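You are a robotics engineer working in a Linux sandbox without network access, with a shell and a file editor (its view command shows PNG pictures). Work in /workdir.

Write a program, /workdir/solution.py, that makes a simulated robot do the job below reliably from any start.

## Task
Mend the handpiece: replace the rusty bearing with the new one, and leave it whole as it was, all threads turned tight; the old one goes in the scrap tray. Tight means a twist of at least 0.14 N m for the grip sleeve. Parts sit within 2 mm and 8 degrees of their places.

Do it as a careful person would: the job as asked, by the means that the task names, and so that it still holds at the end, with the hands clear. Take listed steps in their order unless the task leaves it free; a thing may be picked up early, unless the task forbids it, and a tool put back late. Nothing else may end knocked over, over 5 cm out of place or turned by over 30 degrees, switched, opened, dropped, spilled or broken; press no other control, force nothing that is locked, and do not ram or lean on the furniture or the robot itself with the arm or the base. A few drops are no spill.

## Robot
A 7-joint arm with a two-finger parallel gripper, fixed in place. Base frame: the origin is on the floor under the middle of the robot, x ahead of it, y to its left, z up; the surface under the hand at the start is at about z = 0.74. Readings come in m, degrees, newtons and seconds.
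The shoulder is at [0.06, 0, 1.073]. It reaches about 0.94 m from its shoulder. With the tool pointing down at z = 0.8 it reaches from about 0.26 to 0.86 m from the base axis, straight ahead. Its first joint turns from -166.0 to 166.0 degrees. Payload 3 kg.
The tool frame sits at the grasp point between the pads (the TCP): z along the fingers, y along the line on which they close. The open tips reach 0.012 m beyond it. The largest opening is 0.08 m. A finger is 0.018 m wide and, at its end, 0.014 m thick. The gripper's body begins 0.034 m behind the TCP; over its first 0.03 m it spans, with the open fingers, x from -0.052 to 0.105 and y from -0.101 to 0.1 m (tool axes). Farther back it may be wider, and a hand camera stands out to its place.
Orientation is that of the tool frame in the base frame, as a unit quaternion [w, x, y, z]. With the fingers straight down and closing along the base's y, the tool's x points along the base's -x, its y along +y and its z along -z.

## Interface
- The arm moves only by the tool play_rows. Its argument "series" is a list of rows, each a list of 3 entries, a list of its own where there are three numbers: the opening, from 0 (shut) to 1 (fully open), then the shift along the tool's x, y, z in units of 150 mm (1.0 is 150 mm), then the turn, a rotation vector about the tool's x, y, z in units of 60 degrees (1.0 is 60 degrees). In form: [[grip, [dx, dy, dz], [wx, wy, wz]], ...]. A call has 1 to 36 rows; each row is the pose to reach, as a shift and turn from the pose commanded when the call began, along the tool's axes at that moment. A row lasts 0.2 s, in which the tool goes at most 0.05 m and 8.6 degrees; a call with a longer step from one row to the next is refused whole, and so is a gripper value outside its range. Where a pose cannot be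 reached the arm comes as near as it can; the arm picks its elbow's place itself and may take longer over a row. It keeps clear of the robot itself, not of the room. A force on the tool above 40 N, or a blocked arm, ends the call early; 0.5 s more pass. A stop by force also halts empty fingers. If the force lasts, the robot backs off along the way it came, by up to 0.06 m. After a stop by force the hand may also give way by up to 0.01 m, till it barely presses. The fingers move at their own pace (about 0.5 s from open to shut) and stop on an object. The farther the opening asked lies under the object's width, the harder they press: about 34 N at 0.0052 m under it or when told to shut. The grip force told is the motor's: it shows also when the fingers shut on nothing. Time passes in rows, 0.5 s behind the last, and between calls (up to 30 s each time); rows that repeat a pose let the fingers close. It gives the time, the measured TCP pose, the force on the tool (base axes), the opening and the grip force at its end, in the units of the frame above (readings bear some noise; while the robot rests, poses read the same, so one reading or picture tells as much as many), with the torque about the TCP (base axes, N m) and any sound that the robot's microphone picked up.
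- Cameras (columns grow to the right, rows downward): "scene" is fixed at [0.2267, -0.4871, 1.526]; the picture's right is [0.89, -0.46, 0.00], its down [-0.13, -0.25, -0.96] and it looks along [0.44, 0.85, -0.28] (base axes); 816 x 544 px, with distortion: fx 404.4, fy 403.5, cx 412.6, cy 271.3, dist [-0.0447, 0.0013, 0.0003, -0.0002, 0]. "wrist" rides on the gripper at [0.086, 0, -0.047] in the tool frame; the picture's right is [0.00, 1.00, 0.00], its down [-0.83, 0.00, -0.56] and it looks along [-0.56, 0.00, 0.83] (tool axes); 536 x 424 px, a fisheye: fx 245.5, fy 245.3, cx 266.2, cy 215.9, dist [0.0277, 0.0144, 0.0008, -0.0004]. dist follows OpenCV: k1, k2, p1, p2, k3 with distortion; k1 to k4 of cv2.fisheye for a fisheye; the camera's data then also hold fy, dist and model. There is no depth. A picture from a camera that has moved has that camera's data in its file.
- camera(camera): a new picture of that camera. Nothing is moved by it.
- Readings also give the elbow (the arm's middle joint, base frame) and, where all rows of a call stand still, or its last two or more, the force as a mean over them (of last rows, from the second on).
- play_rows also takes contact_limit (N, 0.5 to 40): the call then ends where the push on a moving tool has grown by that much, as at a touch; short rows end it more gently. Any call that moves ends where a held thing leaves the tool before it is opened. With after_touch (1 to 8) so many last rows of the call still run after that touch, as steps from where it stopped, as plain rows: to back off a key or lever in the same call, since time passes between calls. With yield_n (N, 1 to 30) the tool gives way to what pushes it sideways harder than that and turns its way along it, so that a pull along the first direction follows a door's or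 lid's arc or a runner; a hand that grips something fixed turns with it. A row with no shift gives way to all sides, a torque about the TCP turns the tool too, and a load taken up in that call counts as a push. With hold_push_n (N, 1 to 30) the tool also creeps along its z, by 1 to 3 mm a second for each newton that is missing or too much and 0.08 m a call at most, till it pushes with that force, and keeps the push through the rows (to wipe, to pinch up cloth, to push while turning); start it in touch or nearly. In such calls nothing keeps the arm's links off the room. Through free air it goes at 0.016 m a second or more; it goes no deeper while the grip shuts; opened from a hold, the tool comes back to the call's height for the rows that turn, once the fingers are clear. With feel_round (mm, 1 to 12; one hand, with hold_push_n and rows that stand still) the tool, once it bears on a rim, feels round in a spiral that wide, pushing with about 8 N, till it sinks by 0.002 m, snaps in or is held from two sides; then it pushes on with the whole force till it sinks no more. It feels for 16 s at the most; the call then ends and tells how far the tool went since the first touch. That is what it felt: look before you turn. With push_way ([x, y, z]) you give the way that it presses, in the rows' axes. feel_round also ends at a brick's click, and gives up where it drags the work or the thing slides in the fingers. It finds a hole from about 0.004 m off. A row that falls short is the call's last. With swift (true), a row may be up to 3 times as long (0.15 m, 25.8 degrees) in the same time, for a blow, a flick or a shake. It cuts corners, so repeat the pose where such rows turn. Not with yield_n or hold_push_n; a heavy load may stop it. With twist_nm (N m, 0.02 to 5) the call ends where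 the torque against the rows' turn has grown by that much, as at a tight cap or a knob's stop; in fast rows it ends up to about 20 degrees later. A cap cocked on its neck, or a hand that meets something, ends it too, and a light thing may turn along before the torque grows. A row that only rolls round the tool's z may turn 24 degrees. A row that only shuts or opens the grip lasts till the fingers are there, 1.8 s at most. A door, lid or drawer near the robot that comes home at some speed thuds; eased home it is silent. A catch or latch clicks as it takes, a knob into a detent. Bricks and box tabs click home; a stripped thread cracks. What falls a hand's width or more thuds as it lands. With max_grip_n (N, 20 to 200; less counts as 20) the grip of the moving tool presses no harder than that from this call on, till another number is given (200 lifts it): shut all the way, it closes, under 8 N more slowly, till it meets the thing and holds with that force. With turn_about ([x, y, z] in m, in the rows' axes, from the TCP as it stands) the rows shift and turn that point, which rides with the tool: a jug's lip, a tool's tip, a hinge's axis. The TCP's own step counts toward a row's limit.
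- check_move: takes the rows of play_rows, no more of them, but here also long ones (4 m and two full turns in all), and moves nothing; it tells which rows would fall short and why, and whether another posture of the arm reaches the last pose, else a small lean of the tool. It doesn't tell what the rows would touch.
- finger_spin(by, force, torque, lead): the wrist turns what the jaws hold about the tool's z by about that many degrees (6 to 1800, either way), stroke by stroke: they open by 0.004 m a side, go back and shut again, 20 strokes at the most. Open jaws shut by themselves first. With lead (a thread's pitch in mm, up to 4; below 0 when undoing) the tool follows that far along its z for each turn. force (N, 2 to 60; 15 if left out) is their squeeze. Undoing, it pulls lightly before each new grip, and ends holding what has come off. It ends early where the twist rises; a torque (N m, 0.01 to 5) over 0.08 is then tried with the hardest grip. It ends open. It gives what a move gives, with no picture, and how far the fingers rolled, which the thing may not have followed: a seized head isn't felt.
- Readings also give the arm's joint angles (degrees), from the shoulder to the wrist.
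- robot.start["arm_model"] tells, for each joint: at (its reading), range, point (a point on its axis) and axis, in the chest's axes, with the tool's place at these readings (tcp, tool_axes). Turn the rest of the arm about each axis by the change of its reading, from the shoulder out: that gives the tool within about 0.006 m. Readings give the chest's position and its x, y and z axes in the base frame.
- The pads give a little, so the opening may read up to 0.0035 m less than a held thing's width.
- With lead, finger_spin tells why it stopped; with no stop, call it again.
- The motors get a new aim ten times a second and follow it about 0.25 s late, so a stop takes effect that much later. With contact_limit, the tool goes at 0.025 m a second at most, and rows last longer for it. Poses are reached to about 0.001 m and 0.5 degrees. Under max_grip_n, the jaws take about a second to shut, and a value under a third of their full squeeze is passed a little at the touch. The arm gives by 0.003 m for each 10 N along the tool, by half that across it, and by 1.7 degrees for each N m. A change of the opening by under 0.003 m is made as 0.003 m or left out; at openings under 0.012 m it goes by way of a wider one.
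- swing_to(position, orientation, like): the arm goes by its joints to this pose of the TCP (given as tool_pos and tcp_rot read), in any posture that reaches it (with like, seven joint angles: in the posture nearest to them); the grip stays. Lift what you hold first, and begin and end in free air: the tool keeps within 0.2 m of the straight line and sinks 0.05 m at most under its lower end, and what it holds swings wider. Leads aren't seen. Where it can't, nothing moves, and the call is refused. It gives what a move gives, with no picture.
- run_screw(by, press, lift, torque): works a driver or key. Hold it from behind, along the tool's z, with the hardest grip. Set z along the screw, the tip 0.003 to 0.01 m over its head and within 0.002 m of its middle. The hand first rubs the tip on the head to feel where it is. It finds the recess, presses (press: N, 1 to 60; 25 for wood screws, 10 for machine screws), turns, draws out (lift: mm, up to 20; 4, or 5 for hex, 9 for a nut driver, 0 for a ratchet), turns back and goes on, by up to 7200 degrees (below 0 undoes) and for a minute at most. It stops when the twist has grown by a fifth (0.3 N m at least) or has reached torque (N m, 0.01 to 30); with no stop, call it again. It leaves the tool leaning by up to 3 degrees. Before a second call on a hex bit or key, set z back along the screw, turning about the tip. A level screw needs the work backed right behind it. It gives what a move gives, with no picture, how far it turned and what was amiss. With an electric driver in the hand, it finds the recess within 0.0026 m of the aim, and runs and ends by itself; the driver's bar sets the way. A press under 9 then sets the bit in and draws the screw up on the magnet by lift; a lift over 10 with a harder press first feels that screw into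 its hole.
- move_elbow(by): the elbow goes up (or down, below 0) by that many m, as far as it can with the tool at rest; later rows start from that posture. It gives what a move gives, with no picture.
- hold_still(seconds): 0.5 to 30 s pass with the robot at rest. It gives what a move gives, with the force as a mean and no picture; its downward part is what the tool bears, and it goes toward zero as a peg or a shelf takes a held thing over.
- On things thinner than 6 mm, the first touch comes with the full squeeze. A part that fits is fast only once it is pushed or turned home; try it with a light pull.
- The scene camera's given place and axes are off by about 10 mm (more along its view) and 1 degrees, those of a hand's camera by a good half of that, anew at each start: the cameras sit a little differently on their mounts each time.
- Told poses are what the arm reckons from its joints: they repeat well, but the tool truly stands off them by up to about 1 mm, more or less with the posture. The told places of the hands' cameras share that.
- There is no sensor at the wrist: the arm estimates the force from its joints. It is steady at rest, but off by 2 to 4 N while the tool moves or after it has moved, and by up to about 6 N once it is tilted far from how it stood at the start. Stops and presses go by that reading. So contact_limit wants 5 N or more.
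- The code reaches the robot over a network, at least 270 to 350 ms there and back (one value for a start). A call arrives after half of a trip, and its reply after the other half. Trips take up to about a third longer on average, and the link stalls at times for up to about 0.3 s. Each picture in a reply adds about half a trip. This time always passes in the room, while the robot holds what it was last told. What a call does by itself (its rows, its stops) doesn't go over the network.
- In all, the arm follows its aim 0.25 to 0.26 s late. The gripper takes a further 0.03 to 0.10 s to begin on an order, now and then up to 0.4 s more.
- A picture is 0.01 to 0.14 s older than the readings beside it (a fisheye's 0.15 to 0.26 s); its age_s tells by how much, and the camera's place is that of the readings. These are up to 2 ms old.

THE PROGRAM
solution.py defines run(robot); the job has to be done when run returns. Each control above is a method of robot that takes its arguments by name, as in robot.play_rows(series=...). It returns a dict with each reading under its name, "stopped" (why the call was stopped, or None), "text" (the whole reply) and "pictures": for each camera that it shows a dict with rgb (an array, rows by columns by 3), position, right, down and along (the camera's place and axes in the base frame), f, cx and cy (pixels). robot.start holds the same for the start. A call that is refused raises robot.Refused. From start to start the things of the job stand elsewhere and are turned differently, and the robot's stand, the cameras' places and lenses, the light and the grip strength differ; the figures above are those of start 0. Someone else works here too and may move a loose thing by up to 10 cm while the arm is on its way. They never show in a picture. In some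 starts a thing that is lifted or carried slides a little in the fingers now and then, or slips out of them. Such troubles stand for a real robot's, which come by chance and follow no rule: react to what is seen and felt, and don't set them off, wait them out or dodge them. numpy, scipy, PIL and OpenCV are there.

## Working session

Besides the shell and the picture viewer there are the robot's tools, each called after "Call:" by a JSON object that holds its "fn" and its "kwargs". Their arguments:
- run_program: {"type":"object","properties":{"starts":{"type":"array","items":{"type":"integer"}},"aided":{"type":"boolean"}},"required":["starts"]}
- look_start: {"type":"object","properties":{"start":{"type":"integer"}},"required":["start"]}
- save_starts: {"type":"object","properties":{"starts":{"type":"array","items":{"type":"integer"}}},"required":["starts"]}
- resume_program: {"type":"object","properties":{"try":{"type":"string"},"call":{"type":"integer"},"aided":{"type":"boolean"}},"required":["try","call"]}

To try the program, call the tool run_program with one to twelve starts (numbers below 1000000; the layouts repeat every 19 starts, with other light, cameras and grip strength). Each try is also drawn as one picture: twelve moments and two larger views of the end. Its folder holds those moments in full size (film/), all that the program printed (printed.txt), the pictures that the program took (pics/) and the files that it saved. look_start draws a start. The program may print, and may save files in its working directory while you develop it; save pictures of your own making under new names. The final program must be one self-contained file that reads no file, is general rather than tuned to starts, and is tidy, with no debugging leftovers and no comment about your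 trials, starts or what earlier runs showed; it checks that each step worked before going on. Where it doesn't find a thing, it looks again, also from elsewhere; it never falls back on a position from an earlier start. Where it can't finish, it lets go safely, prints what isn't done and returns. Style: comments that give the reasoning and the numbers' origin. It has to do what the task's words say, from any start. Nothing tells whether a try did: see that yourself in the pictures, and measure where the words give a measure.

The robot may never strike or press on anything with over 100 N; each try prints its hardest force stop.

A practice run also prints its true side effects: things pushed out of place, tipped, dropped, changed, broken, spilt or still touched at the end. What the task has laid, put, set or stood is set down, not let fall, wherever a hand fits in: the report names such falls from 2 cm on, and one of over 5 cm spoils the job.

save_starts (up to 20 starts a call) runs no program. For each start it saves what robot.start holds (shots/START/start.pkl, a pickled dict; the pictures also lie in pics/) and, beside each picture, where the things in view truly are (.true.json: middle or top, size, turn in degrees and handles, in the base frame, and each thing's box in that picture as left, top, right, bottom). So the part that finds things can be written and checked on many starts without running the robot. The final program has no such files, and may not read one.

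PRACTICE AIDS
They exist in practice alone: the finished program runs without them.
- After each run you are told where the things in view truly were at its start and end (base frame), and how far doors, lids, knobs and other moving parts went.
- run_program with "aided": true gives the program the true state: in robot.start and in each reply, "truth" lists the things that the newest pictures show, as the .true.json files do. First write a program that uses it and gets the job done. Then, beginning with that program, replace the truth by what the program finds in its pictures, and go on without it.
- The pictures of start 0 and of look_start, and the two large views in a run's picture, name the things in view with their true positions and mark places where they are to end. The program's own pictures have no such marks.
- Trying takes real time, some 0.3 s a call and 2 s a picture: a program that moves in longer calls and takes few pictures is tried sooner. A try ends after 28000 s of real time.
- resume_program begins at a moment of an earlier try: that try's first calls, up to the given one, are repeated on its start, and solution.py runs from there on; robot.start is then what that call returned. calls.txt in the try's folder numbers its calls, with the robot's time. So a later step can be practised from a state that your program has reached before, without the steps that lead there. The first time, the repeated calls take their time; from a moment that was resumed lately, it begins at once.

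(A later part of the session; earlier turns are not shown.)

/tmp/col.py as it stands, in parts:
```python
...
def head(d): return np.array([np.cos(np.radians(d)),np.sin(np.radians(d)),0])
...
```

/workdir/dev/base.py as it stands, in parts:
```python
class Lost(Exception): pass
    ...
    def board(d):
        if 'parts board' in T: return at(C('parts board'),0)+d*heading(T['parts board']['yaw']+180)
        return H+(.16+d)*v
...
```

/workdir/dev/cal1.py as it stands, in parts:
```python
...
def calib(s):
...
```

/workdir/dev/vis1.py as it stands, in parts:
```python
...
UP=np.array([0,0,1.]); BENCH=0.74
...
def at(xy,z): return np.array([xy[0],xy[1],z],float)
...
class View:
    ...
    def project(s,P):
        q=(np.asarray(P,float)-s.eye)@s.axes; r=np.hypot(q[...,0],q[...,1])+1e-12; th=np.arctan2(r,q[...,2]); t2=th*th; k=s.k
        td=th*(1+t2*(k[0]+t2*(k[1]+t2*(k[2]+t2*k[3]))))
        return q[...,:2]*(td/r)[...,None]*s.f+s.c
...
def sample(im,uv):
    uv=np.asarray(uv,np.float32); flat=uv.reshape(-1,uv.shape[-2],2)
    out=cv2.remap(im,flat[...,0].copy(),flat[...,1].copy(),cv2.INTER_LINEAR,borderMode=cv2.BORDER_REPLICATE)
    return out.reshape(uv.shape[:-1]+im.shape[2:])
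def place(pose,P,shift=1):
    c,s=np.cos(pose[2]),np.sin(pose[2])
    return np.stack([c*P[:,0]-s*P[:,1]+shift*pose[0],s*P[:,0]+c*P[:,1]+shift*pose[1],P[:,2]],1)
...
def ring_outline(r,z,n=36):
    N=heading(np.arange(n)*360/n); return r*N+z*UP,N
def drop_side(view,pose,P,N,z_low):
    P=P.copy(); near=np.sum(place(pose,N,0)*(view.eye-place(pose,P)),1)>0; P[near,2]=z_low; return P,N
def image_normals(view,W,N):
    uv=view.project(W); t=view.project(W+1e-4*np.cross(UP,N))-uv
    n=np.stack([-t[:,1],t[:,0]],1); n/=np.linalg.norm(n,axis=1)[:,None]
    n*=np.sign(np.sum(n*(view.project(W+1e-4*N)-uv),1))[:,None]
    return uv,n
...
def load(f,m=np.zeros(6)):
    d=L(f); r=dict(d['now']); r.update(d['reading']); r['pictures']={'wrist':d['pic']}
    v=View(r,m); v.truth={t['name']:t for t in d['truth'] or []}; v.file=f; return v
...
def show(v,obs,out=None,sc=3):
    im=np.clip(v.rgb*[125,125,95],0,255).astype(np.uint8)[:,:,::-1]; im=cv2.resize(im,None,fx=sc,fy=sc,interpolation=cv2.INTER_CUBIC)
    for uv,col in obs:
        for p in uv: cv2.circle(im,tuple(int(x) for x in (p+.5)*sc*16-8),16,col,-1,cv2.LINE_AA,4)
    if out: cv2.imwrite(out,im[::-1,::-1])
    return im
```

View /tmp/v/a.png

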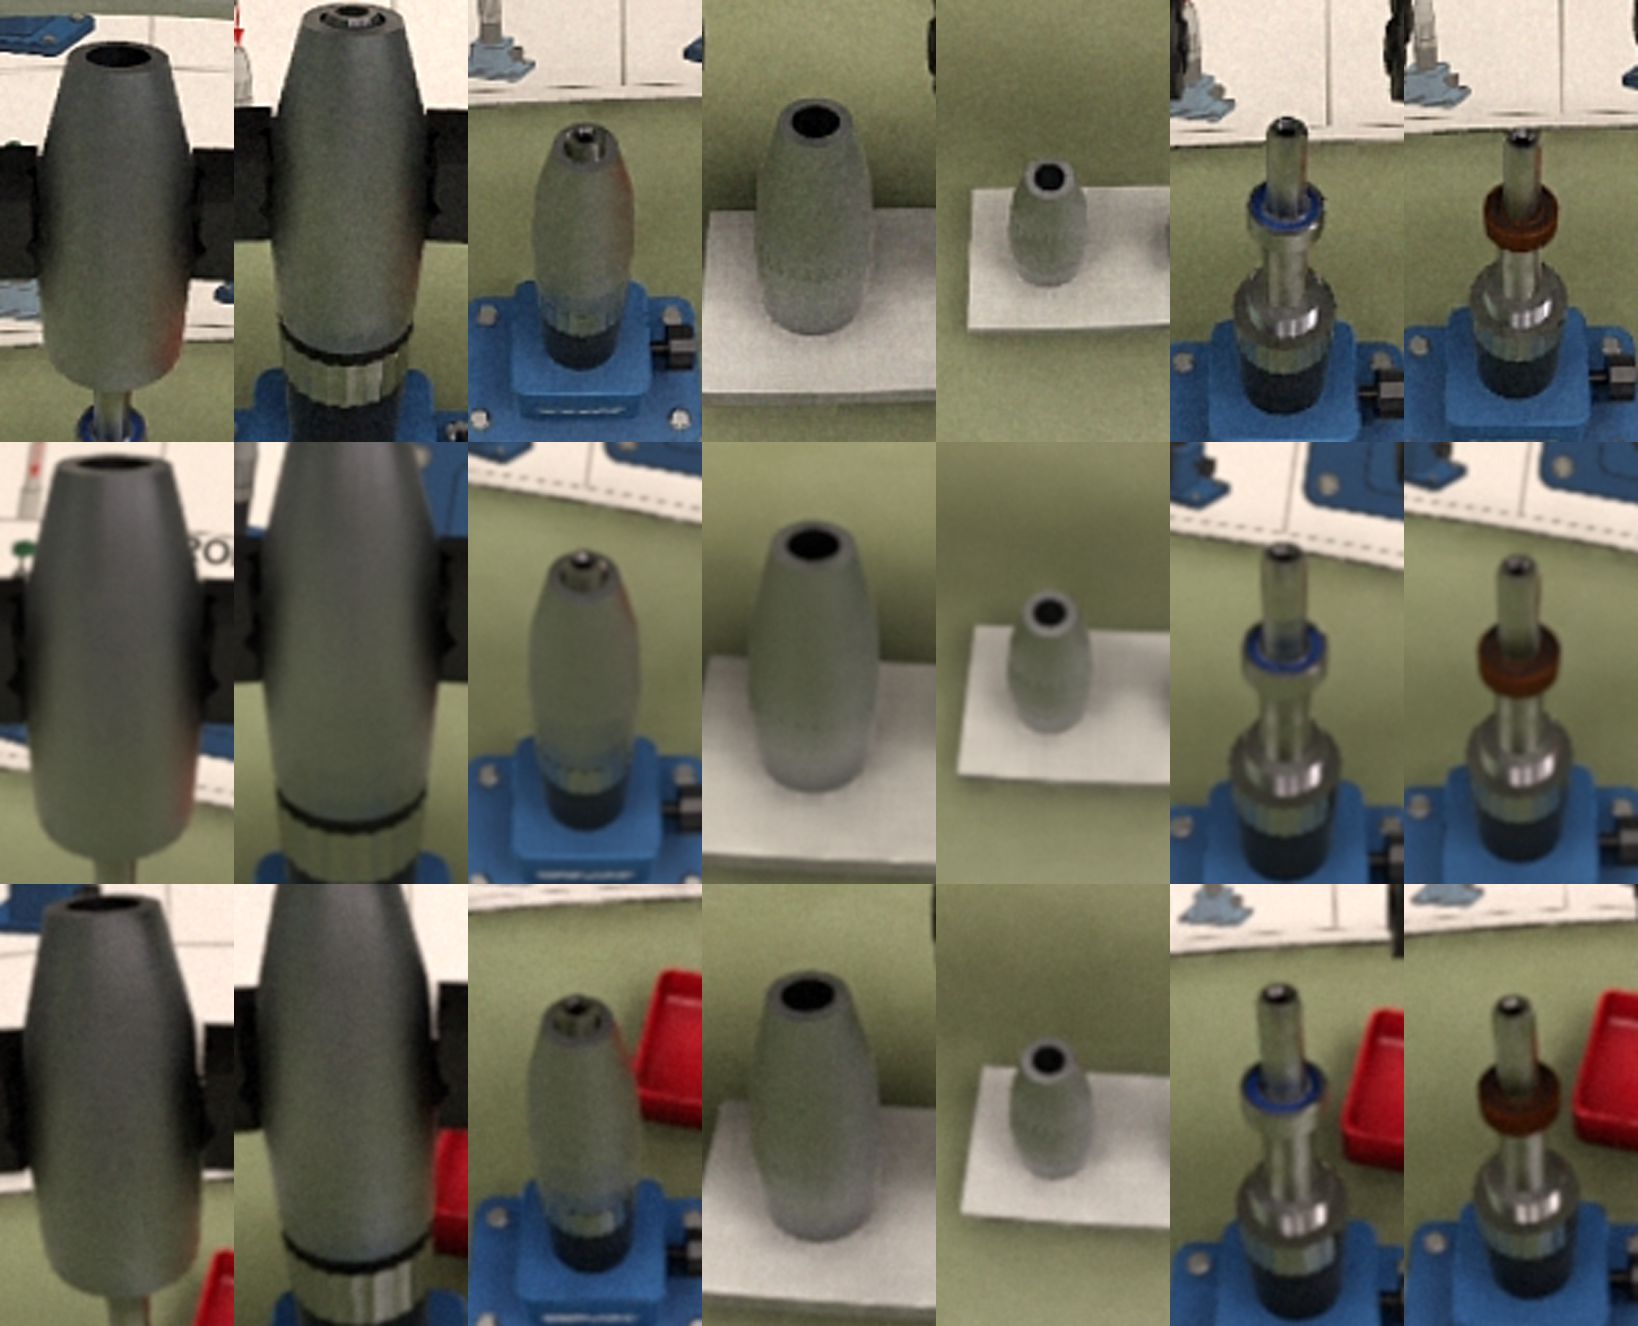

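```bash
cd /workdir; cat > /tmp/d4.py <<'E'
import sys,glob; sys.path.insert(0,'/workdir/dev')
from cal1 import *
C=pickle.load(open('/tmp/calib.pkl','rb'))
def hang(v,shade,mk,lo=-.004,hi=.014):
    dz=np.arange(lo,hi,.0002); pose=np.r_[v.tcp[:2],0]; P,N=mk(pose); W=place(pose,P); soft=cv2.GaussianBlur(v.shade[shade],(0,0),.8); sc=[]
    for d in dz:
        uv,n=image_normals(v,W-d*UP,N); sc.append(np.mean(sample(soft,(uv-n)[None])-sample(soft,(uv+n)[None])))
    return dz[np.argmax(sc)],max(sc)
def tip(v,top):
    side=v.tool[:,1]; fwd=np.cross(side,UP); head=at(v.tcp,top-.004)
    g=np.arange(-.004,.00401,.0002)
    def contrast(tips,f):
        P=head+f[None,:,None]*(tips-head)[:,None]
        c=lambda s:sample(v.rgb,v.project(P+s*side))
        l,r=c(-.0024),c(.0024); inn=[c(s) for s in(-.001,0,.001)]
        return np.mean([np.minimum(np.abs(i-l).sum(-1),np.abs(i-r).sum(-1)) for i in inn],0)
    t0=at(v.tcp,top-.0348)
    sy=contrast(t0+g[:,None]*side,np.linspace(.55,.9,12)).mean(1); y=g[sy.argmax()]
    T=t0+y*side+g[:,None]*fwd
    sx=contrast(T,np.linspace(.93,1.0,5)).mean(1)-contrast(T,np.linspace(1.04,1.11,5)).mean(1); x=g[sx.argmax()]
    return x,y,sy.max(),sx.max(),t0+y*side+x*fwd,head
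rows=[]
for s,(x,T) in C.items():
    if s.endswith('t2'): continue
    G=lambda t,k:load(sorted(glob.glob(f'/workdir/runs/{s}/*_{t}.pkl'))[k],x[:6])
    row=[];out=[]
    for v in [G('lift',0),G('carried',0),G('above',0),G('lift',-1),G('above',-1)]:
        def mk(p):
            P,N=drop_side(v,p,*ring_outline(.0096,v.tcp[2]+.0048,72),v.tcp[2]-.0025); k=abs(N@v.tool[:,1])<.6; return P[k],N[k]
        dz,sc=hang(v,'green',mk); tx,ty,a,b,t,h=tip(v,v.tcp[2]+.0048-dz); out.append('dz %.1f (%.2f) tip %.1f %.1f (%.2f %.2f)'%(dz*1e3,sc,tx*1e3,ty*1e3,a,b))
        u=np.round(v.project(v.tcp-.012*UP)).astype(int); im=show(v,[(v.project(np.array([t,h])),(0,0,255))],None,3)
        row.append(im[3*(u[1]-45):3*(u[1]+45),3*(u[0]-35):3*(u[0]+35)][::-1,::-1])
    print(s[-2:],' | '.join(out)); rows.append(np.vstack(row))
cv2.imwrite('/tmp/v/a.png',np.hstack(rows))
E
python3 /tmp/d4.py
```

```text
t4 dz -0.2 (0.11) tip 2.4 1.8 (2.95 2.95) | dz -0.6 (0.11) tip 2.4 2.2 (2.96 3.18) | dz 0.0 (0.10) tip 2.4 2.0 (1.11 0.82) | dz -1.6 (0.11) tip 3.4 -3.4 (0.04 0.03) | dz -0.8 (0.10) tip 3.0 3.2 (0.05 0.03)
t7 dz 0.2 (0.14) tip 0.8 0.2 (3.00 2.62) | dz 0.4 (0.11) tip 1.8 1.0 (0.52 0.14) | dz -0.2 (0.11) tip 0.6 0.0 (0.49 0.76) | dz 0.6 (0.12) tip 0.4 1.2 (0.50 0.41) | dz 0.6 (0.16) tip 0.2 0.6 (3.19 2.18)
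t9 dz 2.4 (0.12) tip 2.8 0.4 (2.39 1.82) | dz 2.2 (0.13) tip 0.8 0.2 (1.25 0.90) | dz 2.4 (0.09) tip 0.2 0.0 (0.44 0.86) | dz 0.8 (0.12) tip 0.8 1.0 (1.64 0.94) | dz 0.6 (0.12) tip -3.6 1.0 (2.28 0.20)
10 dz 0.2 (0.12) tip 1.2 1.0 (2.73 1.58) | dz -0.4 (0.12) tip 1.4 0.2 (3.23 2.78) | dz -0.6 (0.13) tip 0.6 0.4 (0.46 0.31) | dz 0.4 (0.14) tip 1.2 1.2 (3.30 2.86) | dz 0.0 (0.13) tip -2.4 1.8 (2.40 0.28)
13 dz 0.0 (0.16) tip 1.0 1.6 (0.85 0.79) | dz -0.2 (0.14) tip 1.2 1.2 (0.96 0.90) | dz 0.0 (0.12) tip 0.6 0.8 (0.43 0.68) | dz -0.8 (0.13) tip 1.2 0.2 (1.05 1.07) | dz -1.2 (0.16) tip 2.4 0.0 (1.00 0.88)
15 dz -0.2 (0.14) tip 1.0 -0.4 (1.38 0.83) | dz -0.2 (0.10) tip 1.2 -1.0 (0.71 1.04) | dz 0.0 (0.08) tip 0.8 -0.6 (0.46 0.44) | dz 0.0 (0.10) tip 1.0 -1.2 (0.65 1.05) | dz 0.0 (0.12) tip 0.6 -1.2 (0.86 0.89)
17 dz 1.0 (0.15) tip 0.4 0.4 (1.07 0.99) | dz 1.0 (0.15) tip 1.0 0.4 (1.05 1.01) | dz 1.4 (0.12) tip 0.4 0.2 (0.55 0.82) | dz 1.0 (0.15) tip 0.4 -0.2 (0.87 1.04) | dz 1.4 (0.14) tip 0.8 0.2 (1.11 0.73)
```

View /tmp/v/a.png

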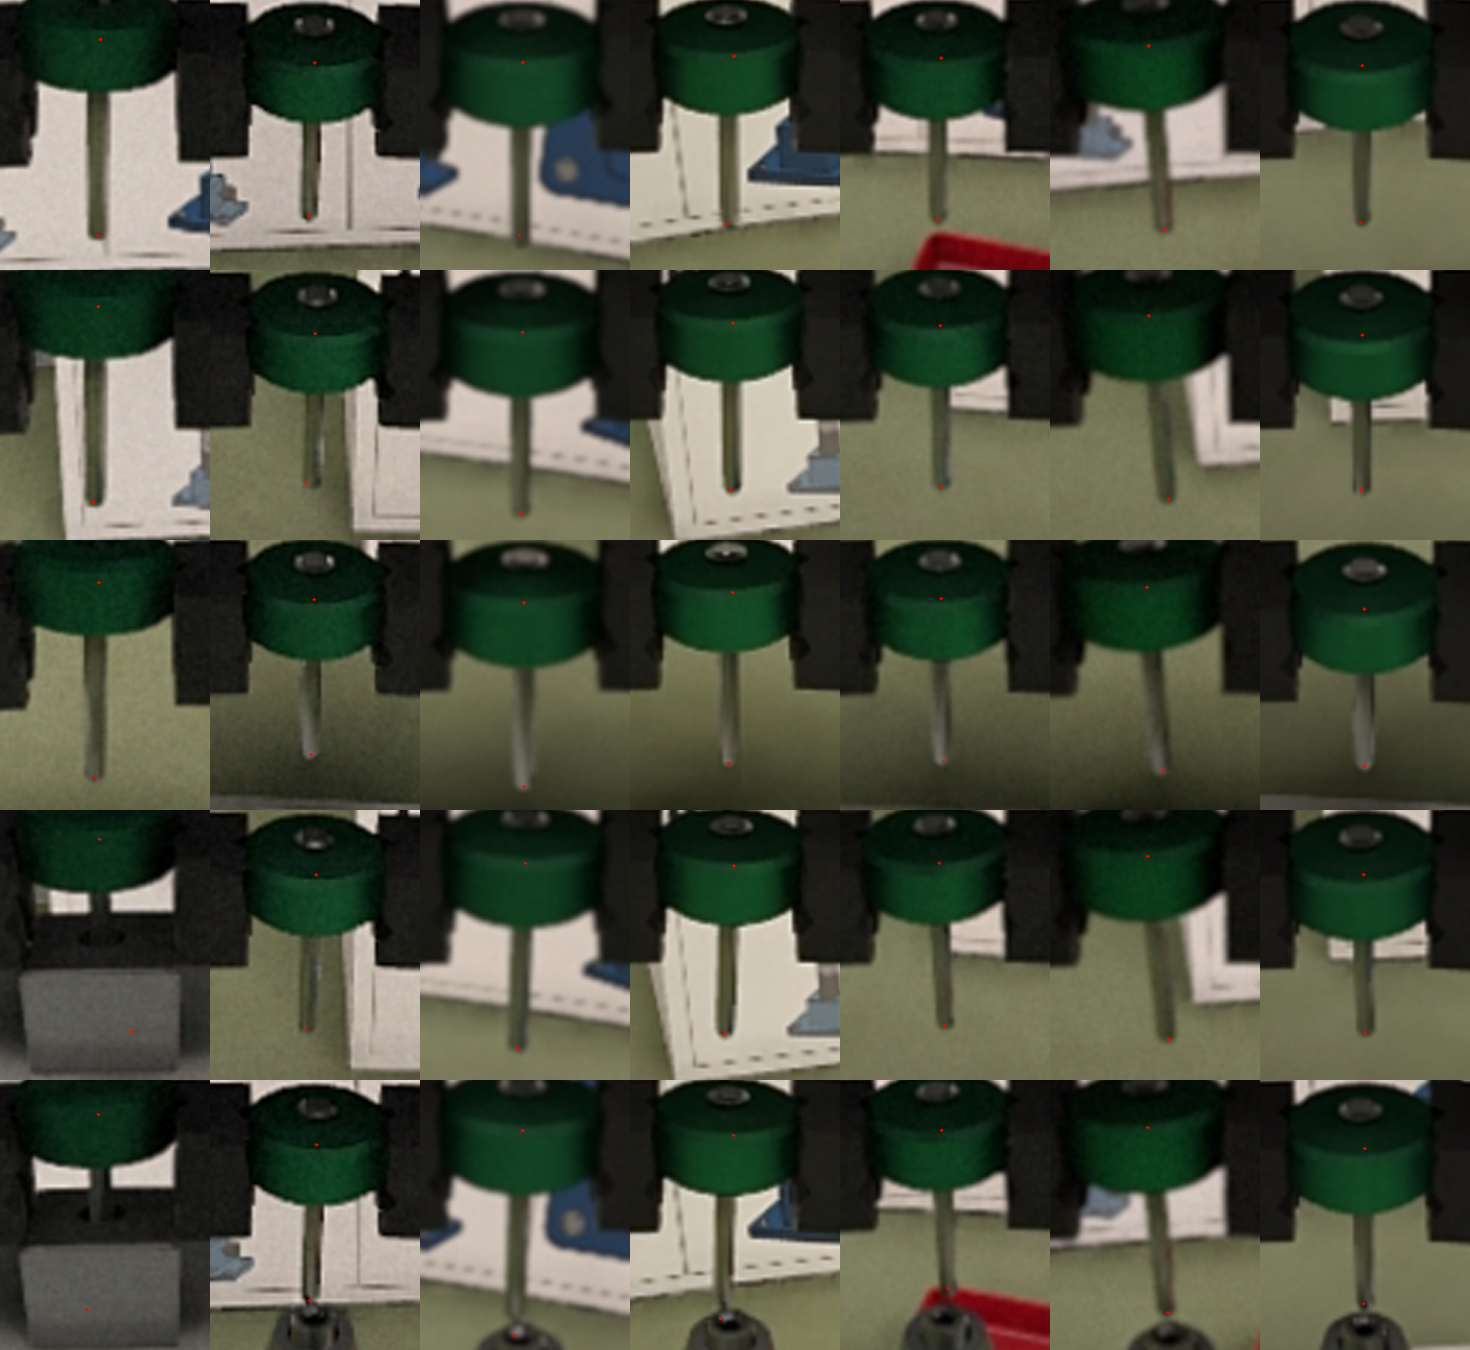

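```bash
mkdir -p /workdir/src; cd /workdir/src; cat > p1_head.py <<'E'
"""Mend the handpiece: change its rusty bearing for the new one.

The polisher is pulled and the grip sleeve unscrewed, and both are parked on the parts board. The
rusty bearing goes to the scrap tray and the new one onto the spindle; then sleeve and polisher go
back. Everything is found with the wrist camera, whose mount is first calibrated on the handpiece.

Lengths are in m and angles in degrees. A pose on the bench is (x, y, yaw). A stance of the hand is
(yaw, lean): the camera looks along the yaw, and the lean swings the fingertips that way.
"""
from collections import namedtuple

import cv2
import numpy as np
from scipy.optimize import least_squares
from scipy.spatial.transform import Rotation

UP = np.array([0.0, 0.0, 1.0])

# The robot and the bench, as the task describes them.
BENCH = 0.74
SHOULDER = np.array([0.06, 0.0, 1.073])
FULL_OPENING = 0.08
FINGERTIP = 0.012

# The parts, measured in calibrated pictures and by touch. Heights are those of the whole handpiece.
COLLAR_TOP = BENCH + 0.085      # the sleeve's lower rim screws down onto it
BEARING_SEAT = BENCH + 0.118
SPINDLE_TOP = BENCH + 0.146
POLISHER_TOP = BENCH + 0.1688
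PLATE_TOP = BENCH + 0.010       # of the parts board and of the bearing holder
BLOCK_TOP = BENCH + 0.026       # the board's block, with a hole for the polisher's shank
PEG_TOP = BENCH + 0.028         # the board's peg for the sleeve; the holder's pins are as high
PIN_SEAT = BENCH + 0.022        # the new bearing rests here on its pin
TRAY_FLOOR = BENCH + 0.004
TRAY_RIM = BENCH + 0.022
HOLE_AT, PEG_AT, PIN_AT = 0.028, -0.026, -0.024     # along the plates, from their middles
HEAD_RADIUS, HEAD_HEIGHT, POLISHER_LENGTH = 0.0096, 0.0073, 0.0348
SLEEVE_RADIUS, SLEEVE_LENGTH = 0.0135, 0.057
BEARING_RADIUS, BEARING_HEIGHT = 0.0085, 0.0065
THREAD_PITCH, THREAD_TURNS = 0.001, 3


class Setback(Exception):
    """A step did not come off; it may be tried again after a fresh look."""


class Dropped(Setback):
    """The part has left the fingers."""


def heading(yaw):
    angle = np.radians(yaw)
    return np.stack([np.cos(angle), np.sin(angle), 0 * angle], axis=-1)


def bearing_of(way):
    return np.degrees(np.arctan2(way[1], way[0]))


def radial(point):
    """The yaw that points from the shoulder to a point."""
    return bearing_of(point[:2] - SHOULDER[:2])


def nearest_turn(yaw, wanted, period=360):
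    return wanted + (yaw - wanted + period / 2) % period - period / 2


def at(point, z):
    return np.array([point[0], point[1], z], float)


def distance(a, b):
    """Distance on the bench, whatever the heights."""
    return np.hypot(a[0] - b[0], a[1] - b[1])


def turned(vectors, yaw):
    return np.asarray(vectors, float) @ np.array([heading(yaw), heading(yaw + 90), UP])


def placed(points, pose):
    """Points of a thing, given in its own axes, in the base frame."""
    return turned(points, pose[2]) + at(pose, 0)


def tool_axes(yaw, lean):
    upright = np.column_stack([-heading(yaw), heading(yaw + 90), -UP])
    return upright @ Rotation.from_euler("y", -lean, degrees=True).as_matrix()


def quaternion_axes(q):
    return Rotation.from_quat([*q[1:], q[0]]).as_matrix()


def hand_boxes(opening):
    """The hand as boxes (low corner, high corner) in tool axes; the four of the fingers first."""
    h = opening / 2
    return np.array([
        [[-0.009, h, -0.010], [0.009, h + 0.014, FINGERTIP]],
        [[-0.009, -h - 0.014, -0.010], [0.009, -h, FINGERTIP]],
        [[-0.011, h, -0.034], [0.011, h + 0.027, -0.010]],
        [[-0.011, -h - 0.027, -0.034], [0.011, -h, -0.010]],
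        [[-0.052, -0.101, -0.130], [0.052, 0.101, -0.034]],     # body
        [[0.052, -0.025, -0.110], [0.105, 0.025, -0.034]],      # camera
        [[-0.060, -0.060, -0.300], [0.060, 0.060, -0.130]]])    # wrist


E
cat > p2_vision.py <<'E'
# ------------------------------------------------------------------------------------------ seeing

# Light and colour cast vary, so all colours are taken relative to the bench's green, (1, 1, 1).
# Then a white plate is about (1.4, 1.3, 1.7), the stand (0.4, 0.6, 1.1), the tray (1.3, 0.2, 0.4),
# the polisher (0.15, 0.7, 0.5) and rust (0.6, 0.3, 0.2). Ratios hold in the hand's shadow, too.
COLOURS = {
    "bench": lambda r, g, b: (abs(r - g) < 0.12 * g) & (abs(b - g) < 0.12 * g),
    "white": lambda r, g, b: (b > 1.12 * g) & (abs(r - g) < 0.2 * g) & (g > 0.7),
    "blue": lambda r, g, b: (b > 1.8 * r) & (b > 1.4 * g) & (b > 0.25),
    "red": lambda r, g, b: (r > 2.6 * g) & (b > 1.1 * g) & (r > 0.3),
    "green": lambda r, g, b: (g > 1.9 * r) & (g > 1.05 * b) & (g > 0.12),
    "rust": lambda r, g, b: (r > 1.35 * g) & (b < 1.0 * g) & (r > 0.15),
}
# Mixes of the channels in which a thing of that colour is brighter than what lies around it.
SHADES = {"white": (0.25, 0.25, 0.5), "dark": (-0.25, -0.25, -0.5), "green": (-1, 1, 0),
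          "blue": (-1, 0, 1), "red": (1, -1, 0)}


def sample(image, pixels):
    flat = np.asarray(pixels, np.float32).reshape(-1, pixels.shape[-2], 2)
    values = cv2.remap(image, flat, None, cv2.INTER_LINEAR, borderMode=cv2.BORDER_REPLICATE)
    return values.reshape(pixels.shape[:-1] + image.shape[2:])


class View:
    """A picture of the wrist camera. The mount is the camera's shift and turn (in radians) from
    the place that the robot tells, in the camera's axes."""

    def __init__(self, reply, mount):
        picture = reply["pictures"]["wrist"]
        told_axes = np.transpose([picture["right"], picture["down"], picture["along"]])
        self.told = np.array(picture["position"]), Rotation.from_matrix(told_axes).as_matrix()
        self.focal = np.array([picture["f"], picture["fy"]])
        self.centre = np.array([picture["cx"], picture["cy"]])
        self.lens = [*picture["dist"][::-1], 1]
        self.tcp = np.array(reply["tool_pos"])
        self.tool = quaternion_axes(reply["tcp_rot"])
        self.opening = reply["width"]
        self.remount(mount)
        rgb = np.asarray(picture["rgb"], np.float32)
        r, g, b = cv2.blur(rgb, (5, 5))[::4, ::4].reshape(-1, 3).T + 1
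        bench = (abs(np.log(r / g) - 0.02) < 0.13) & (abs(np.log(b / g) + 0.31) < 0.15) & (g > 30)
        if bench.sum() > 200:
            green = np.median([r[bench], g[bench], b[bench]], axis=1)
        else:
            green = np.median(g) * np.array([1, 1, 0.75])
        self.rgb = rgb / green.astype(np.float32)
        self.smooth = cv2.GaussianBlur(self.rgb, (0, 0), 0.8)

    def remount(self, mount):
        position, axes = self.told
        self.eye = position + axes @ mount[:3]
        self.axes = axes @ Rotation.from_rotvec(mount[3:6]).as_matrix()

    def project(self, points):
        q = (points - self.eye) @ self.axes
        radius = np.hypot(q[..., 0], q[..., 1]) + 1e-12
        angle = np.arctan2(radius, q[..., 2])
        bent = angle * np.polyval(self.lens, angle ** 2)
        return q[..., :2] * (bent / radius)[..., None] * self.focal + self.centre

    def sees(self, points):
        """Which points lie in the picture's lit circle and not behind the fingers or the palm."""
        pixels = self.project(points)
        size = np.array(self.rgb.shape[1::-1])
        seen = np.all((pixels > 4) & (pixels < size - 5), axis=-1)
        seen &= np.linalg.norm(pixels - self.centre, axis=-1) < 1.1 * self.focal[0]
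        eye, way = (self.eye - self.tcp) @ self.tool, (points - self.eye) @ self.tool + 1e-9
        seen &= way[..., 2] > -0.2 * way[..., 0]
        for box in hand_boxes(self.opening)[:4]:
            ends = (box - eye) / way[..., None, :]
            enters, leaves = ends.min(-2).max(-1), ends.max(-2).min(-1)
            seen &= (enters > leaves) | (enters > 1)
        return seen

    def shade(self, name, smooth=False):
        return (self.smooth if smooth else self.rgb) @ np.array(SHADES[name], np.float32)

    def colours(self, points):
        return sample(self.smooth, self.project(points))

    def shows(self, colour, points):
        """Which of the points have that colour."""
        return COLOURS[colour](*np.moveaxis(self.colours(points), -1, 0))

    def dark_spot(self, point, radius, rim):
        """By what share a level disc is darker than a circle around it."""
        light = self.shade("white")
        inner = sample(light, self.project(point + circle(radius / 2, 0))).mean()
        return 1 - inner / np.percentile(sample(light, self.project(point + circle(rim, 0))), 25)


def circle(radius, z, count=36):
    return radius * heading(np.arange(count) * 360 / count) + z * UP


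def bench_grid(centre, reach, z, pitch):
    steps = np.arange(-reach, reach + pitch / 2, pitch)
    x, y = np.meshgrid(centre[0] + steps, centre[1] + steps)
    return np.stack([x, y, np.full_like(x, z)], axis=-1)


# The outline of a thing's top, in its own axes. If its side has the top's colour, the edge that
# faces the camera is seen at the foot instead. Round things have no half size and no yaw.
Outline = namedtuple("Outline", "shade points normals foot half")
# Pixels of a view at which points of an outline were found; usable are all that could be seen.
Edges = namedtuple("Edges", "view points pixels normals usable found")


def box_outline(shade, half, z, corner, foot=None):
    points, normals = [], []
    for axis, sign in ((0, 1), (0, -1), (1, 1), (1, -1)):
        normal, along, length = sign * np.eye(3)[axis], np.eye(3)[1 - axis], half[1 - axis]
        for t in np.linspace(corner - length, length - corner, int(length / 0.002)):
            points.append(half[axis] * normal + t * along + z * UP)
            normals.append(normal)
    return Outline(shade, np.array(points), np.array(normals), foot, half)


def round_outline(shade, radius, z, foot=None):
    return Outline(shade, circle(radius, z), circle(1, 0), foot, None)


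def head_outline(top):
    return round_outline("green", HEAD_RADIUS, top, foot=top - HEAD_HEIGHT)


STAND = box_outline("blue", (0.036, 0.048), BENCH + 0.007, corner=0.010)
LOOSE = {"board": box_outline("white", (0.055, 0.028), PLATE_TOP, corner=0.004),
         "holder": box_outline("white", (0.048, 0.028), PLATE_TOP, corner=0.004),
         "tray": box_outline("red", (0.0545, 0.039), TRAY_RIM, corner=0.010, foot=BENCH + 0.003)}


def silhouette(view, outline, pose):
    """The outline as this view has it: its points, their pixels and the normals in the picture."""
    points, normals = outline.points.copy(), turned(outline.normals, pose[2])
    if outline.foot is not None:
        points[np.sum(normals * (view.eye - placed(points, pose)), axis=1) > 0, 2] = outline.foot
    world = placed(points, pose)
    pixels = view.project(world)
    along = view.project(world + 1e-4 * np.cross(UP, normals)) - pixels
    across = along[:, ::-1] * [-1, 1] / np.linalg.norm(along, axis=1, keepdims=True)
    outward = np.sum(across * (view.project(world + 1e-4 * normals) - pixels), axis=1)
    return points, pixels, across * np.sign(outward)[:, None]


def find_edges(view, outline, pose, slack=0):
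    """Find an outline's edges to a fraction of a pixel. It may lie up to slack pixels off."""
    points, pixels, normals = silhouette(view, outline, pose)
    usable = view.sees(placed(points, pose))
    if slack:
        smooth = view.shade(outline.shade, smooth=True)
        shifts = np.mgrid[-slack:slack + 1, -slack:slack + 1].reshape(2, -1).T[:, None]
        fall = (sample(smooth, pixels + shifts - 1.5 * normals)
                - sample(smooth, pixels + shifts + 1.5 * normals))
        # Clipped, so that many fair edges count for more than a few glaring ones.
        pixels = pixels + shifts[np.argmax((np.clip(fall, -0.1, 0.2) + 0.05 * fall) @ usable)]
    # The steepest fall of the shade within 2.5 px, by a Gaussian's derivative of 1 px.
    image, offsets = view.shade(outline.shade), np.arange(-22, 23) / 4
    line = pixels[:, None] + offsets[:, None] * normals[:, None]
    along = (normals[:, ::-1] * [-1, 1])[:, None]
    profile = sum(sample(image, line + side * along) for side in (-1, 0, 1)) / 3
    x = np.arange(-12, 13) / 4
    kernel = x * np.exp(-x * x / 2)
    fall = -cv2.filter2D(profile, -1, kernel[None] / kernel[13:].sum())[:, 12:-12]
    peak = np.clip(fall.argmax(axis=1), 1, fall.shape[1] - 2)
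    before, top, after = (fall[np.arange(len(peak)), peak + k] for k in (-1, 0, 1))
    found = usable & (top >= before) & (top >= after) & (top > 0.06)
    offset = offsets[12 + peak] + (before - after) / np.minimum(before - 2 * top + after, -1e-9) / 8
    return Edges(view, points, pixels + np.where(found, offset, 0)[:, None] * normals, normals,
                 usable, found)


def misfit(edges, pose):
    """How far, in pixels, the outline at a pose lies outside the edges that were found."""
    off = edges.view.project(placed(edges.points, pose)) - edges.pixels
    return np.sum(off * edges.normals, axis=1) * edges.found


def support(edges, outline, pose):
    """The share of the outline that is borne out. Ends and sides count apart, as the sides alone
    also fit a thing that was pushed along them."""
    good = edges.found & (abs(misfit(edges, pose)) < 1)
    ends = abs(outline.normals[:, 0]) > 0.7
    return min(good[part].sum() / max(edges.usable[part].sum(), part.sum() / 2)
               for part in (ends, ~ends))


def locate(view, outline, pose, slack=3):
    """Fit an outline near a pose; gives the better pose and its support."""
    pose, free = np.array(pose, float), 3 if outline.half else 2
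    for play in (slack, 0, 0):
        edges = find_edges(view, outline, pose, play)
        if edges.found.sum() < 10:
            return pose, 0.0
        pose[:free] = least_squares(lambda x: misfit(edges, [*x, pose[2]]), pose[:free],
                                    loss="soft_l1" if play else "cauchy", f_scale=0.4,
                                    x_scale=[0.001, 0.001, 1][:free]).x
    return pose, support(edges, outline, pose)


def search(view, outline, centre, reach):
    """Rough poses, best first, at which a rectangle of the outline's colour and size stands out."""
    pitch = 0.0025
    grid = bench_grid(centre, reach + 0.06, outline.points[0, 2], pitch)
    seen = view.sees(grid)
    inside = seen & view.shows(outline.shade, grid)
    # The card shows pictures of the stand, but only the real one has the bench around it.
    outside = seen & ~view.shows("bench", grid) if outline is STAND else inside

    def share(mask, kernel):
        total, count = (cv2.filter2D(np.float32(m), -1, np.float32(kernel / kernel.sum()),
                                     borderType=cv2.BORDER_CONSTANT) for m in (mask, seen))
        return total / np.maximum(count, 0.6)

    yaws, scores = np.arange(0, 180, 5), []
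    for yaw in yaws:
        local = turned(bench_grid((0, 0), 0.08, 0, pitch), -yaw)
        out = np.max(abs(local[..., :2]) - outline.half, axis=-1)
        scores.append(share(inside, out < 0) - share(outside, (out > 0.002) & (out < 0.012)))
    best, poses = np.max(scores, axis=0), []
    while best.max() > 0.3 and len(poses) < 5:
        row, column = np.unravel_index(best.argmax(), best.shape)
        point = grid[row, column]
        poses.append(at(point, yaws[np.argmax([score[row, column] for score in scores])]))
        best[np.linalg.norm(grid - point, axis=-1) < 0.045] = 0
    return poses


def identify(view, name, centre, reach):
    """The pose of a loose thing somewhere in reach of a point, or None."""
    # Board and holder differ only by 14 mm in length, so each must fit better than the other.
    rival = {"board": "holder", "holder": "board"}.get(name)
    for rough in search(view, LOOSE[name], centre, reach):
        pose, share = locate(view, LOOSE[name], rough, slack=5)
        if share > 0.6 and (not rival or share > locate(view, LOOSE[rival], pose, 0)[1] + 0.1):
            return pose
    return None


def adjust(sightings, mount, poses, loss):
    """Fit the camera's mount and the things' poses together to edges from several views.
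    A sighting is (name, outline, edges)."""
    names, views = list(poses), {edges.view for _, _, edges in sightings}
    start = np.concatenate([mount, *poses.values()])
    # The task gives the mount to about 6 mm and 0.6 degrees. A round thing keeps its yaw.
    has_yaw = {name for name, outline, _ in sightings if outline.half}
    doubt = np.concatenate([[0.006] * 3, [0.01] * 3,
                            *([0.05, 0.05, 20 if name in has_yaw else 1e-3] for name in names)])

    def residuals(x):
        for view in views:
            view.remount(x[:6])
        pose = dict(zip(names, x[6:].reshape(-1, 3)))
        prior = (x - np.r_[np.zeros(6), start[6:]]) / doubt
        return np.concatenate([misfit(edges, pose[name]) for name, _, edges in sightings] + [prior])

    x = least_squares(residuals, start, loss=loss, f_scale=0.4, x_scale=doubt).x
    residuals(x)
    return x[:6], dict(zip(names, x[6:].reshape(-1, 3)))


def find_card(view, stand):
    """The pose of the middle of the instruction card's lower edge (yaw: into the card), and half
    its width. It is the long line behind the stand where bench turns into white."""
    along = np.arange(-0.4, 0.4, 0.005)
    best = (0, None, None)
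    for yaw in stand[2] + np.arange(-30, 31, 2):
        depths = np.arange(0.06, 0.4, 0.004)
        grid = placed(np.stack(np.broadcast_arrays(depths[:, None], along, BENCH), -1), at(stand, yaw))
        white = view.shows("white", grid) & view.sees(grid)
        step = white[2:-6] & white[8:] & ~white[:-8]
        row = step.sum(axis=1).argmax()
        if step[row].sum() > best[0]:
            best = (step[row].sum(), yaw, grid[row + 1][white[row + 2] & white[row + 8]])
    count, yaw, points = best
    if count < 25:
        return None
    return at((points[0] + points[-1]) / 2, yaw), distance(points[0], points[-1]) / 2


def sag(view, outline):
    """How far a held round part hangs below the outline, which is given about the TCP's height."""
    front = abs(outline.normals @ view.tool[:, 1]) < 0.6      # the rest is behind the pads
    image, drops, scores = view.shade(outline.shade, smooth=True), np.arange(-0.005, 0.016, 0.0002), []
    for drop in drops:
        foot = None if outline.foot is None else outline.foot - drop
        lower = outline._replace(points=outline.points - drop * UP, foot=foot)
        _, pixels, normals = silhouette(view, lower, at(view.tcp, 0))
        scores.append((sample(image, pixels - normals) - sample(image, pixels + normals))[front].mean())
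    return drops[np.argmax(scores)]


def shank_tip(view, head):
    """How far the tip of the held polisher lies off the plumb line under the middle of its head."""
    side = view.tool[:, 1]
    ahead, offsets = np.cross(side, UP), np.arange(-0.004, 0.0041, 0.0002)[:, None]

    def rod(tips, first, last):
        """How much the 3 mm shank differs from both its flanks over a stretch of its length."""
        points = head + np.linspace(first, last, 8)[:, None] * (tips - head)[:, None]
        left, right, *inner = (sample(view.rgb, view.project(points + off * side))
                               for off in (-0.0024, 0.0024, -0.001, 0, 0.001))
        return np.mean([np.minimum(abs(c - left).sum(-1), abs(c - right).sum(-1)) for c in inner], (0, 2))

    plumb = head - (POLISHER_LENGTH - HEAD_HEIGHT / 2) * UP
    tip = plumb + offsets[rod(plumb + offsets * side, 0.55, 0.9).argmax()] * side
    # Seen aslant from above, a tip that swings ahead makes the shank look shorter. Its rounded
    # end alone does so by 0.9 mm.
    tips = tip + offsets * ahead
    tip = tips[(rod(tips, 0.93, 1.0) - rod(tips, 1.04, 1.11)).argmax()] - 0.0009 * ahead
    return tip - plumb


def collar_gap(view, axis):
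    """The height of the dark gap between the collar and the sleeve's lower rim."""
    heights = COLLAR_TOP + np.arange(-0.006, 0.016, 0.00025)
    facing = heading(bearing_of(view.eye - axis) + np.arange(-30, 31, 5))
    points = at(axis, 0) + 0.013 * facing + heights[:, None, None] * UP
    light = sample(view.shade("white"), view.project(points)).mean(axis=1)
    return 0.00025 * np.sum(light < 0.55 * np.percentile(light, 70))


E
cd /workdir; cat > dev/t.py <<'E'
import sys,glob,pickle,json,time
exec(open('/workdir/src/p1_head.py').read()+open('/workdir/src/p2_vision.py').read())
np.set_printoptions(precision=2,suppress=True,linewidth=220)
def L(f): return pickle.load(open(f,'rb'))
def load(f,m=None):
    d=L(f); r=dict(d.get('now',{})); r.update(d['reading']); r['pictures']={'wrist':d['pic']}
    v=View(r,d.get('mount',np.zeros(6)) if m is None else m); v.truth={t['name']:t for t in d.get('truth') or []}; v.file=f; return v
def tpose(t): return np.array([*(t.get('centre') or t['top'])[:2],t['yaw']])
def show(v,obs=(),out=None,sc=3):
    im=np.clip(v.rgb*[135,135,102],0,255).astype(np.uint8)[:,:,::-1]; im=cv2.resize(im,None,fx=sc,fy=sc,interpolation=cv2.INTER_CUBIC)
    for uv,col in obs:
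        for p in np.reshape(uv,(-1,2)): cv2.circle(im,tuple(int(x) for x in (p+.5)*sc*16-8),16,col,-1,cv2.LINE_AA,4)
    if out: cv2.imwrite(out,im[::-1,::-1])
    return im
E
cat > /tmp/t1.py <<'E'
exec(open('/workdir/dev/t.py').read())
for i in range(19):
    T={}
    for f in glob.glob(f'shots/{i}/pics/*.true.json'):
        for t in json.load(open(f))['things']: T[t['name']]=t
    v=View(L(f'shots/{i}/start.pkl'),np.zeros(6)); H=tpose(T['grip sleeve'])+[0,0,90]
    t0=time.time(); P=search(v,STAND,v.tcp,.6); t1=time.time()-t0
    out=[]
    for p in P:
        q,s=locate(v,STAND,p,5); out.append((int(distance(q,H)*1e3),int(nearest_turn(q[2]-H[2],0,180)),round(float(s),2)))
    c=find_card(v,H)
    print(i,round(t1,1),out,'card',None if c is None else (turned(at(c[0],0)-at(H,0),-H[2])[:2].round(3).tolist(),c[0][2]-H[2],round(c[1],3)))
E
python3 /tmp/t1.py
```

```text
0 1.7 [(9, 0, 0.5)] card ([0.152, -0.007], np.float64(0.0), np.float64(0.213))
1 1.6 [(1, 0, 0.5)] card ([0.16, 0.045], np.float64(0.0), np.float64(0.175))
2 1.5 [(5, 1, 0.71)] card ([0.197, 0.066], np.float64(8.0), np.float64(0.078))
3 1.5 [(10, 0, 0.58)] card ([0.092, 0.112], np.float64(4.0), np.float64(0.215))
4 1.5 [(9, 0, 0.69)] card ([0.226, -0.045], np.float64(2.0), np.float64(0.208))
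5 1.5 [(13, 0, 0.5)] card ([0.067, -0.067], np.float64(-4.0), np.float64(0.158))
6 1.6 [(10, 0, 0.64)] card ([0.242, -0.034], np.float64(-12.0), np.float64(0.218))
7 1.6 [(2, 0, 0.69)] card ([0.147, -0.09], np.float64(2.0), np.float64(0.205))
8 1.5 [(5, 0, 0.5)] card ([0.207, 0.054], np.float64(-14.0), np.float64(0.213))
9 1.6 [(12, 0, 0.5)] card ([0.224, 0.071], np.float64(-16.0), np.float64(0.205))
10 1.6 [(11, 0, 0.56)] card ([0.208, -0.055], np.float64(12.0), np.float64(0.208))
11 1.6 [(4, 0, 0.58)] card ([0.197, -0.071], np.float64(4.0), np.float64(0.205))
12 1.6 [(4, 0, 0.54)] card ([0.18, 0.028], np.float64(0.0), np.float64(0.208))
13 1.6 [(4, 0, 0.58)] card ([0.226, -0.043], np.float64(-4.0), np.float64(0.208))
14 1.6 [(5, 0, 0.5)] card ([0.159, -0.07], np.float64(2.0), np.float64(0.21))
15 1.7 [(7, 0, 0.5)] card ([0.246, -0.085], np.float64(6.0), np.float64(0.21))
16 1.7 [(9, 0, 0.5)] card ([0.174, 0.054], np.float64(2.0), np.float64(0.208))
17 1.7 [(1, 0, 0.65)] card ([0.225, -0.047], np.float64(8.0), np.float64(0.203))
18 1.7 [(5, 0, 0.52)] card ([0.216, -0.076], np.float64(10.0), np.float64(0.213))
```

```bash
cd /workdir; cat > /tmp/t2.py <<'E'
exec(open('/workdir/dev/t.py').read())
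ims=[]
for i in (3,5,13,7):
    T={}
    for f in glob.glob(f'shots/{i}/pics/*.true.json'):
        for t in json.load(open(f))['things']: T[t['name']]=t
    v=View(L(f'shots/{i}/start.pkl'),np.zeros(6)); H=tpose(T['grip sleeve'])+[0,0,90]
    c,w=find_card(v,H); obs=[]
    for ln,col in((20,(0,0,255)),(27,(255,0,0))):
        P=np.array([[t*np.sin(np.radians(ln)),s,BENCH+t*np.cos(np.radians(ln))] for t in np.linspace(0,.297,30) for s in (-.21,.21)]+[[0,s,BENCH] for s in np.linspace(-w,w,30)])
        obs.append((v.project(placed(P,c)),col))
    ims.append(show(v,obs,sc=1.6)[::-1,::-1])
cv2.imwrite('/tmp/v/a.png',np.vstack([np.hstack(ims[:2]),np.hstack(ims[2:])]))
E
python3 /tmp/t2.py
```

```text
(no output)
```

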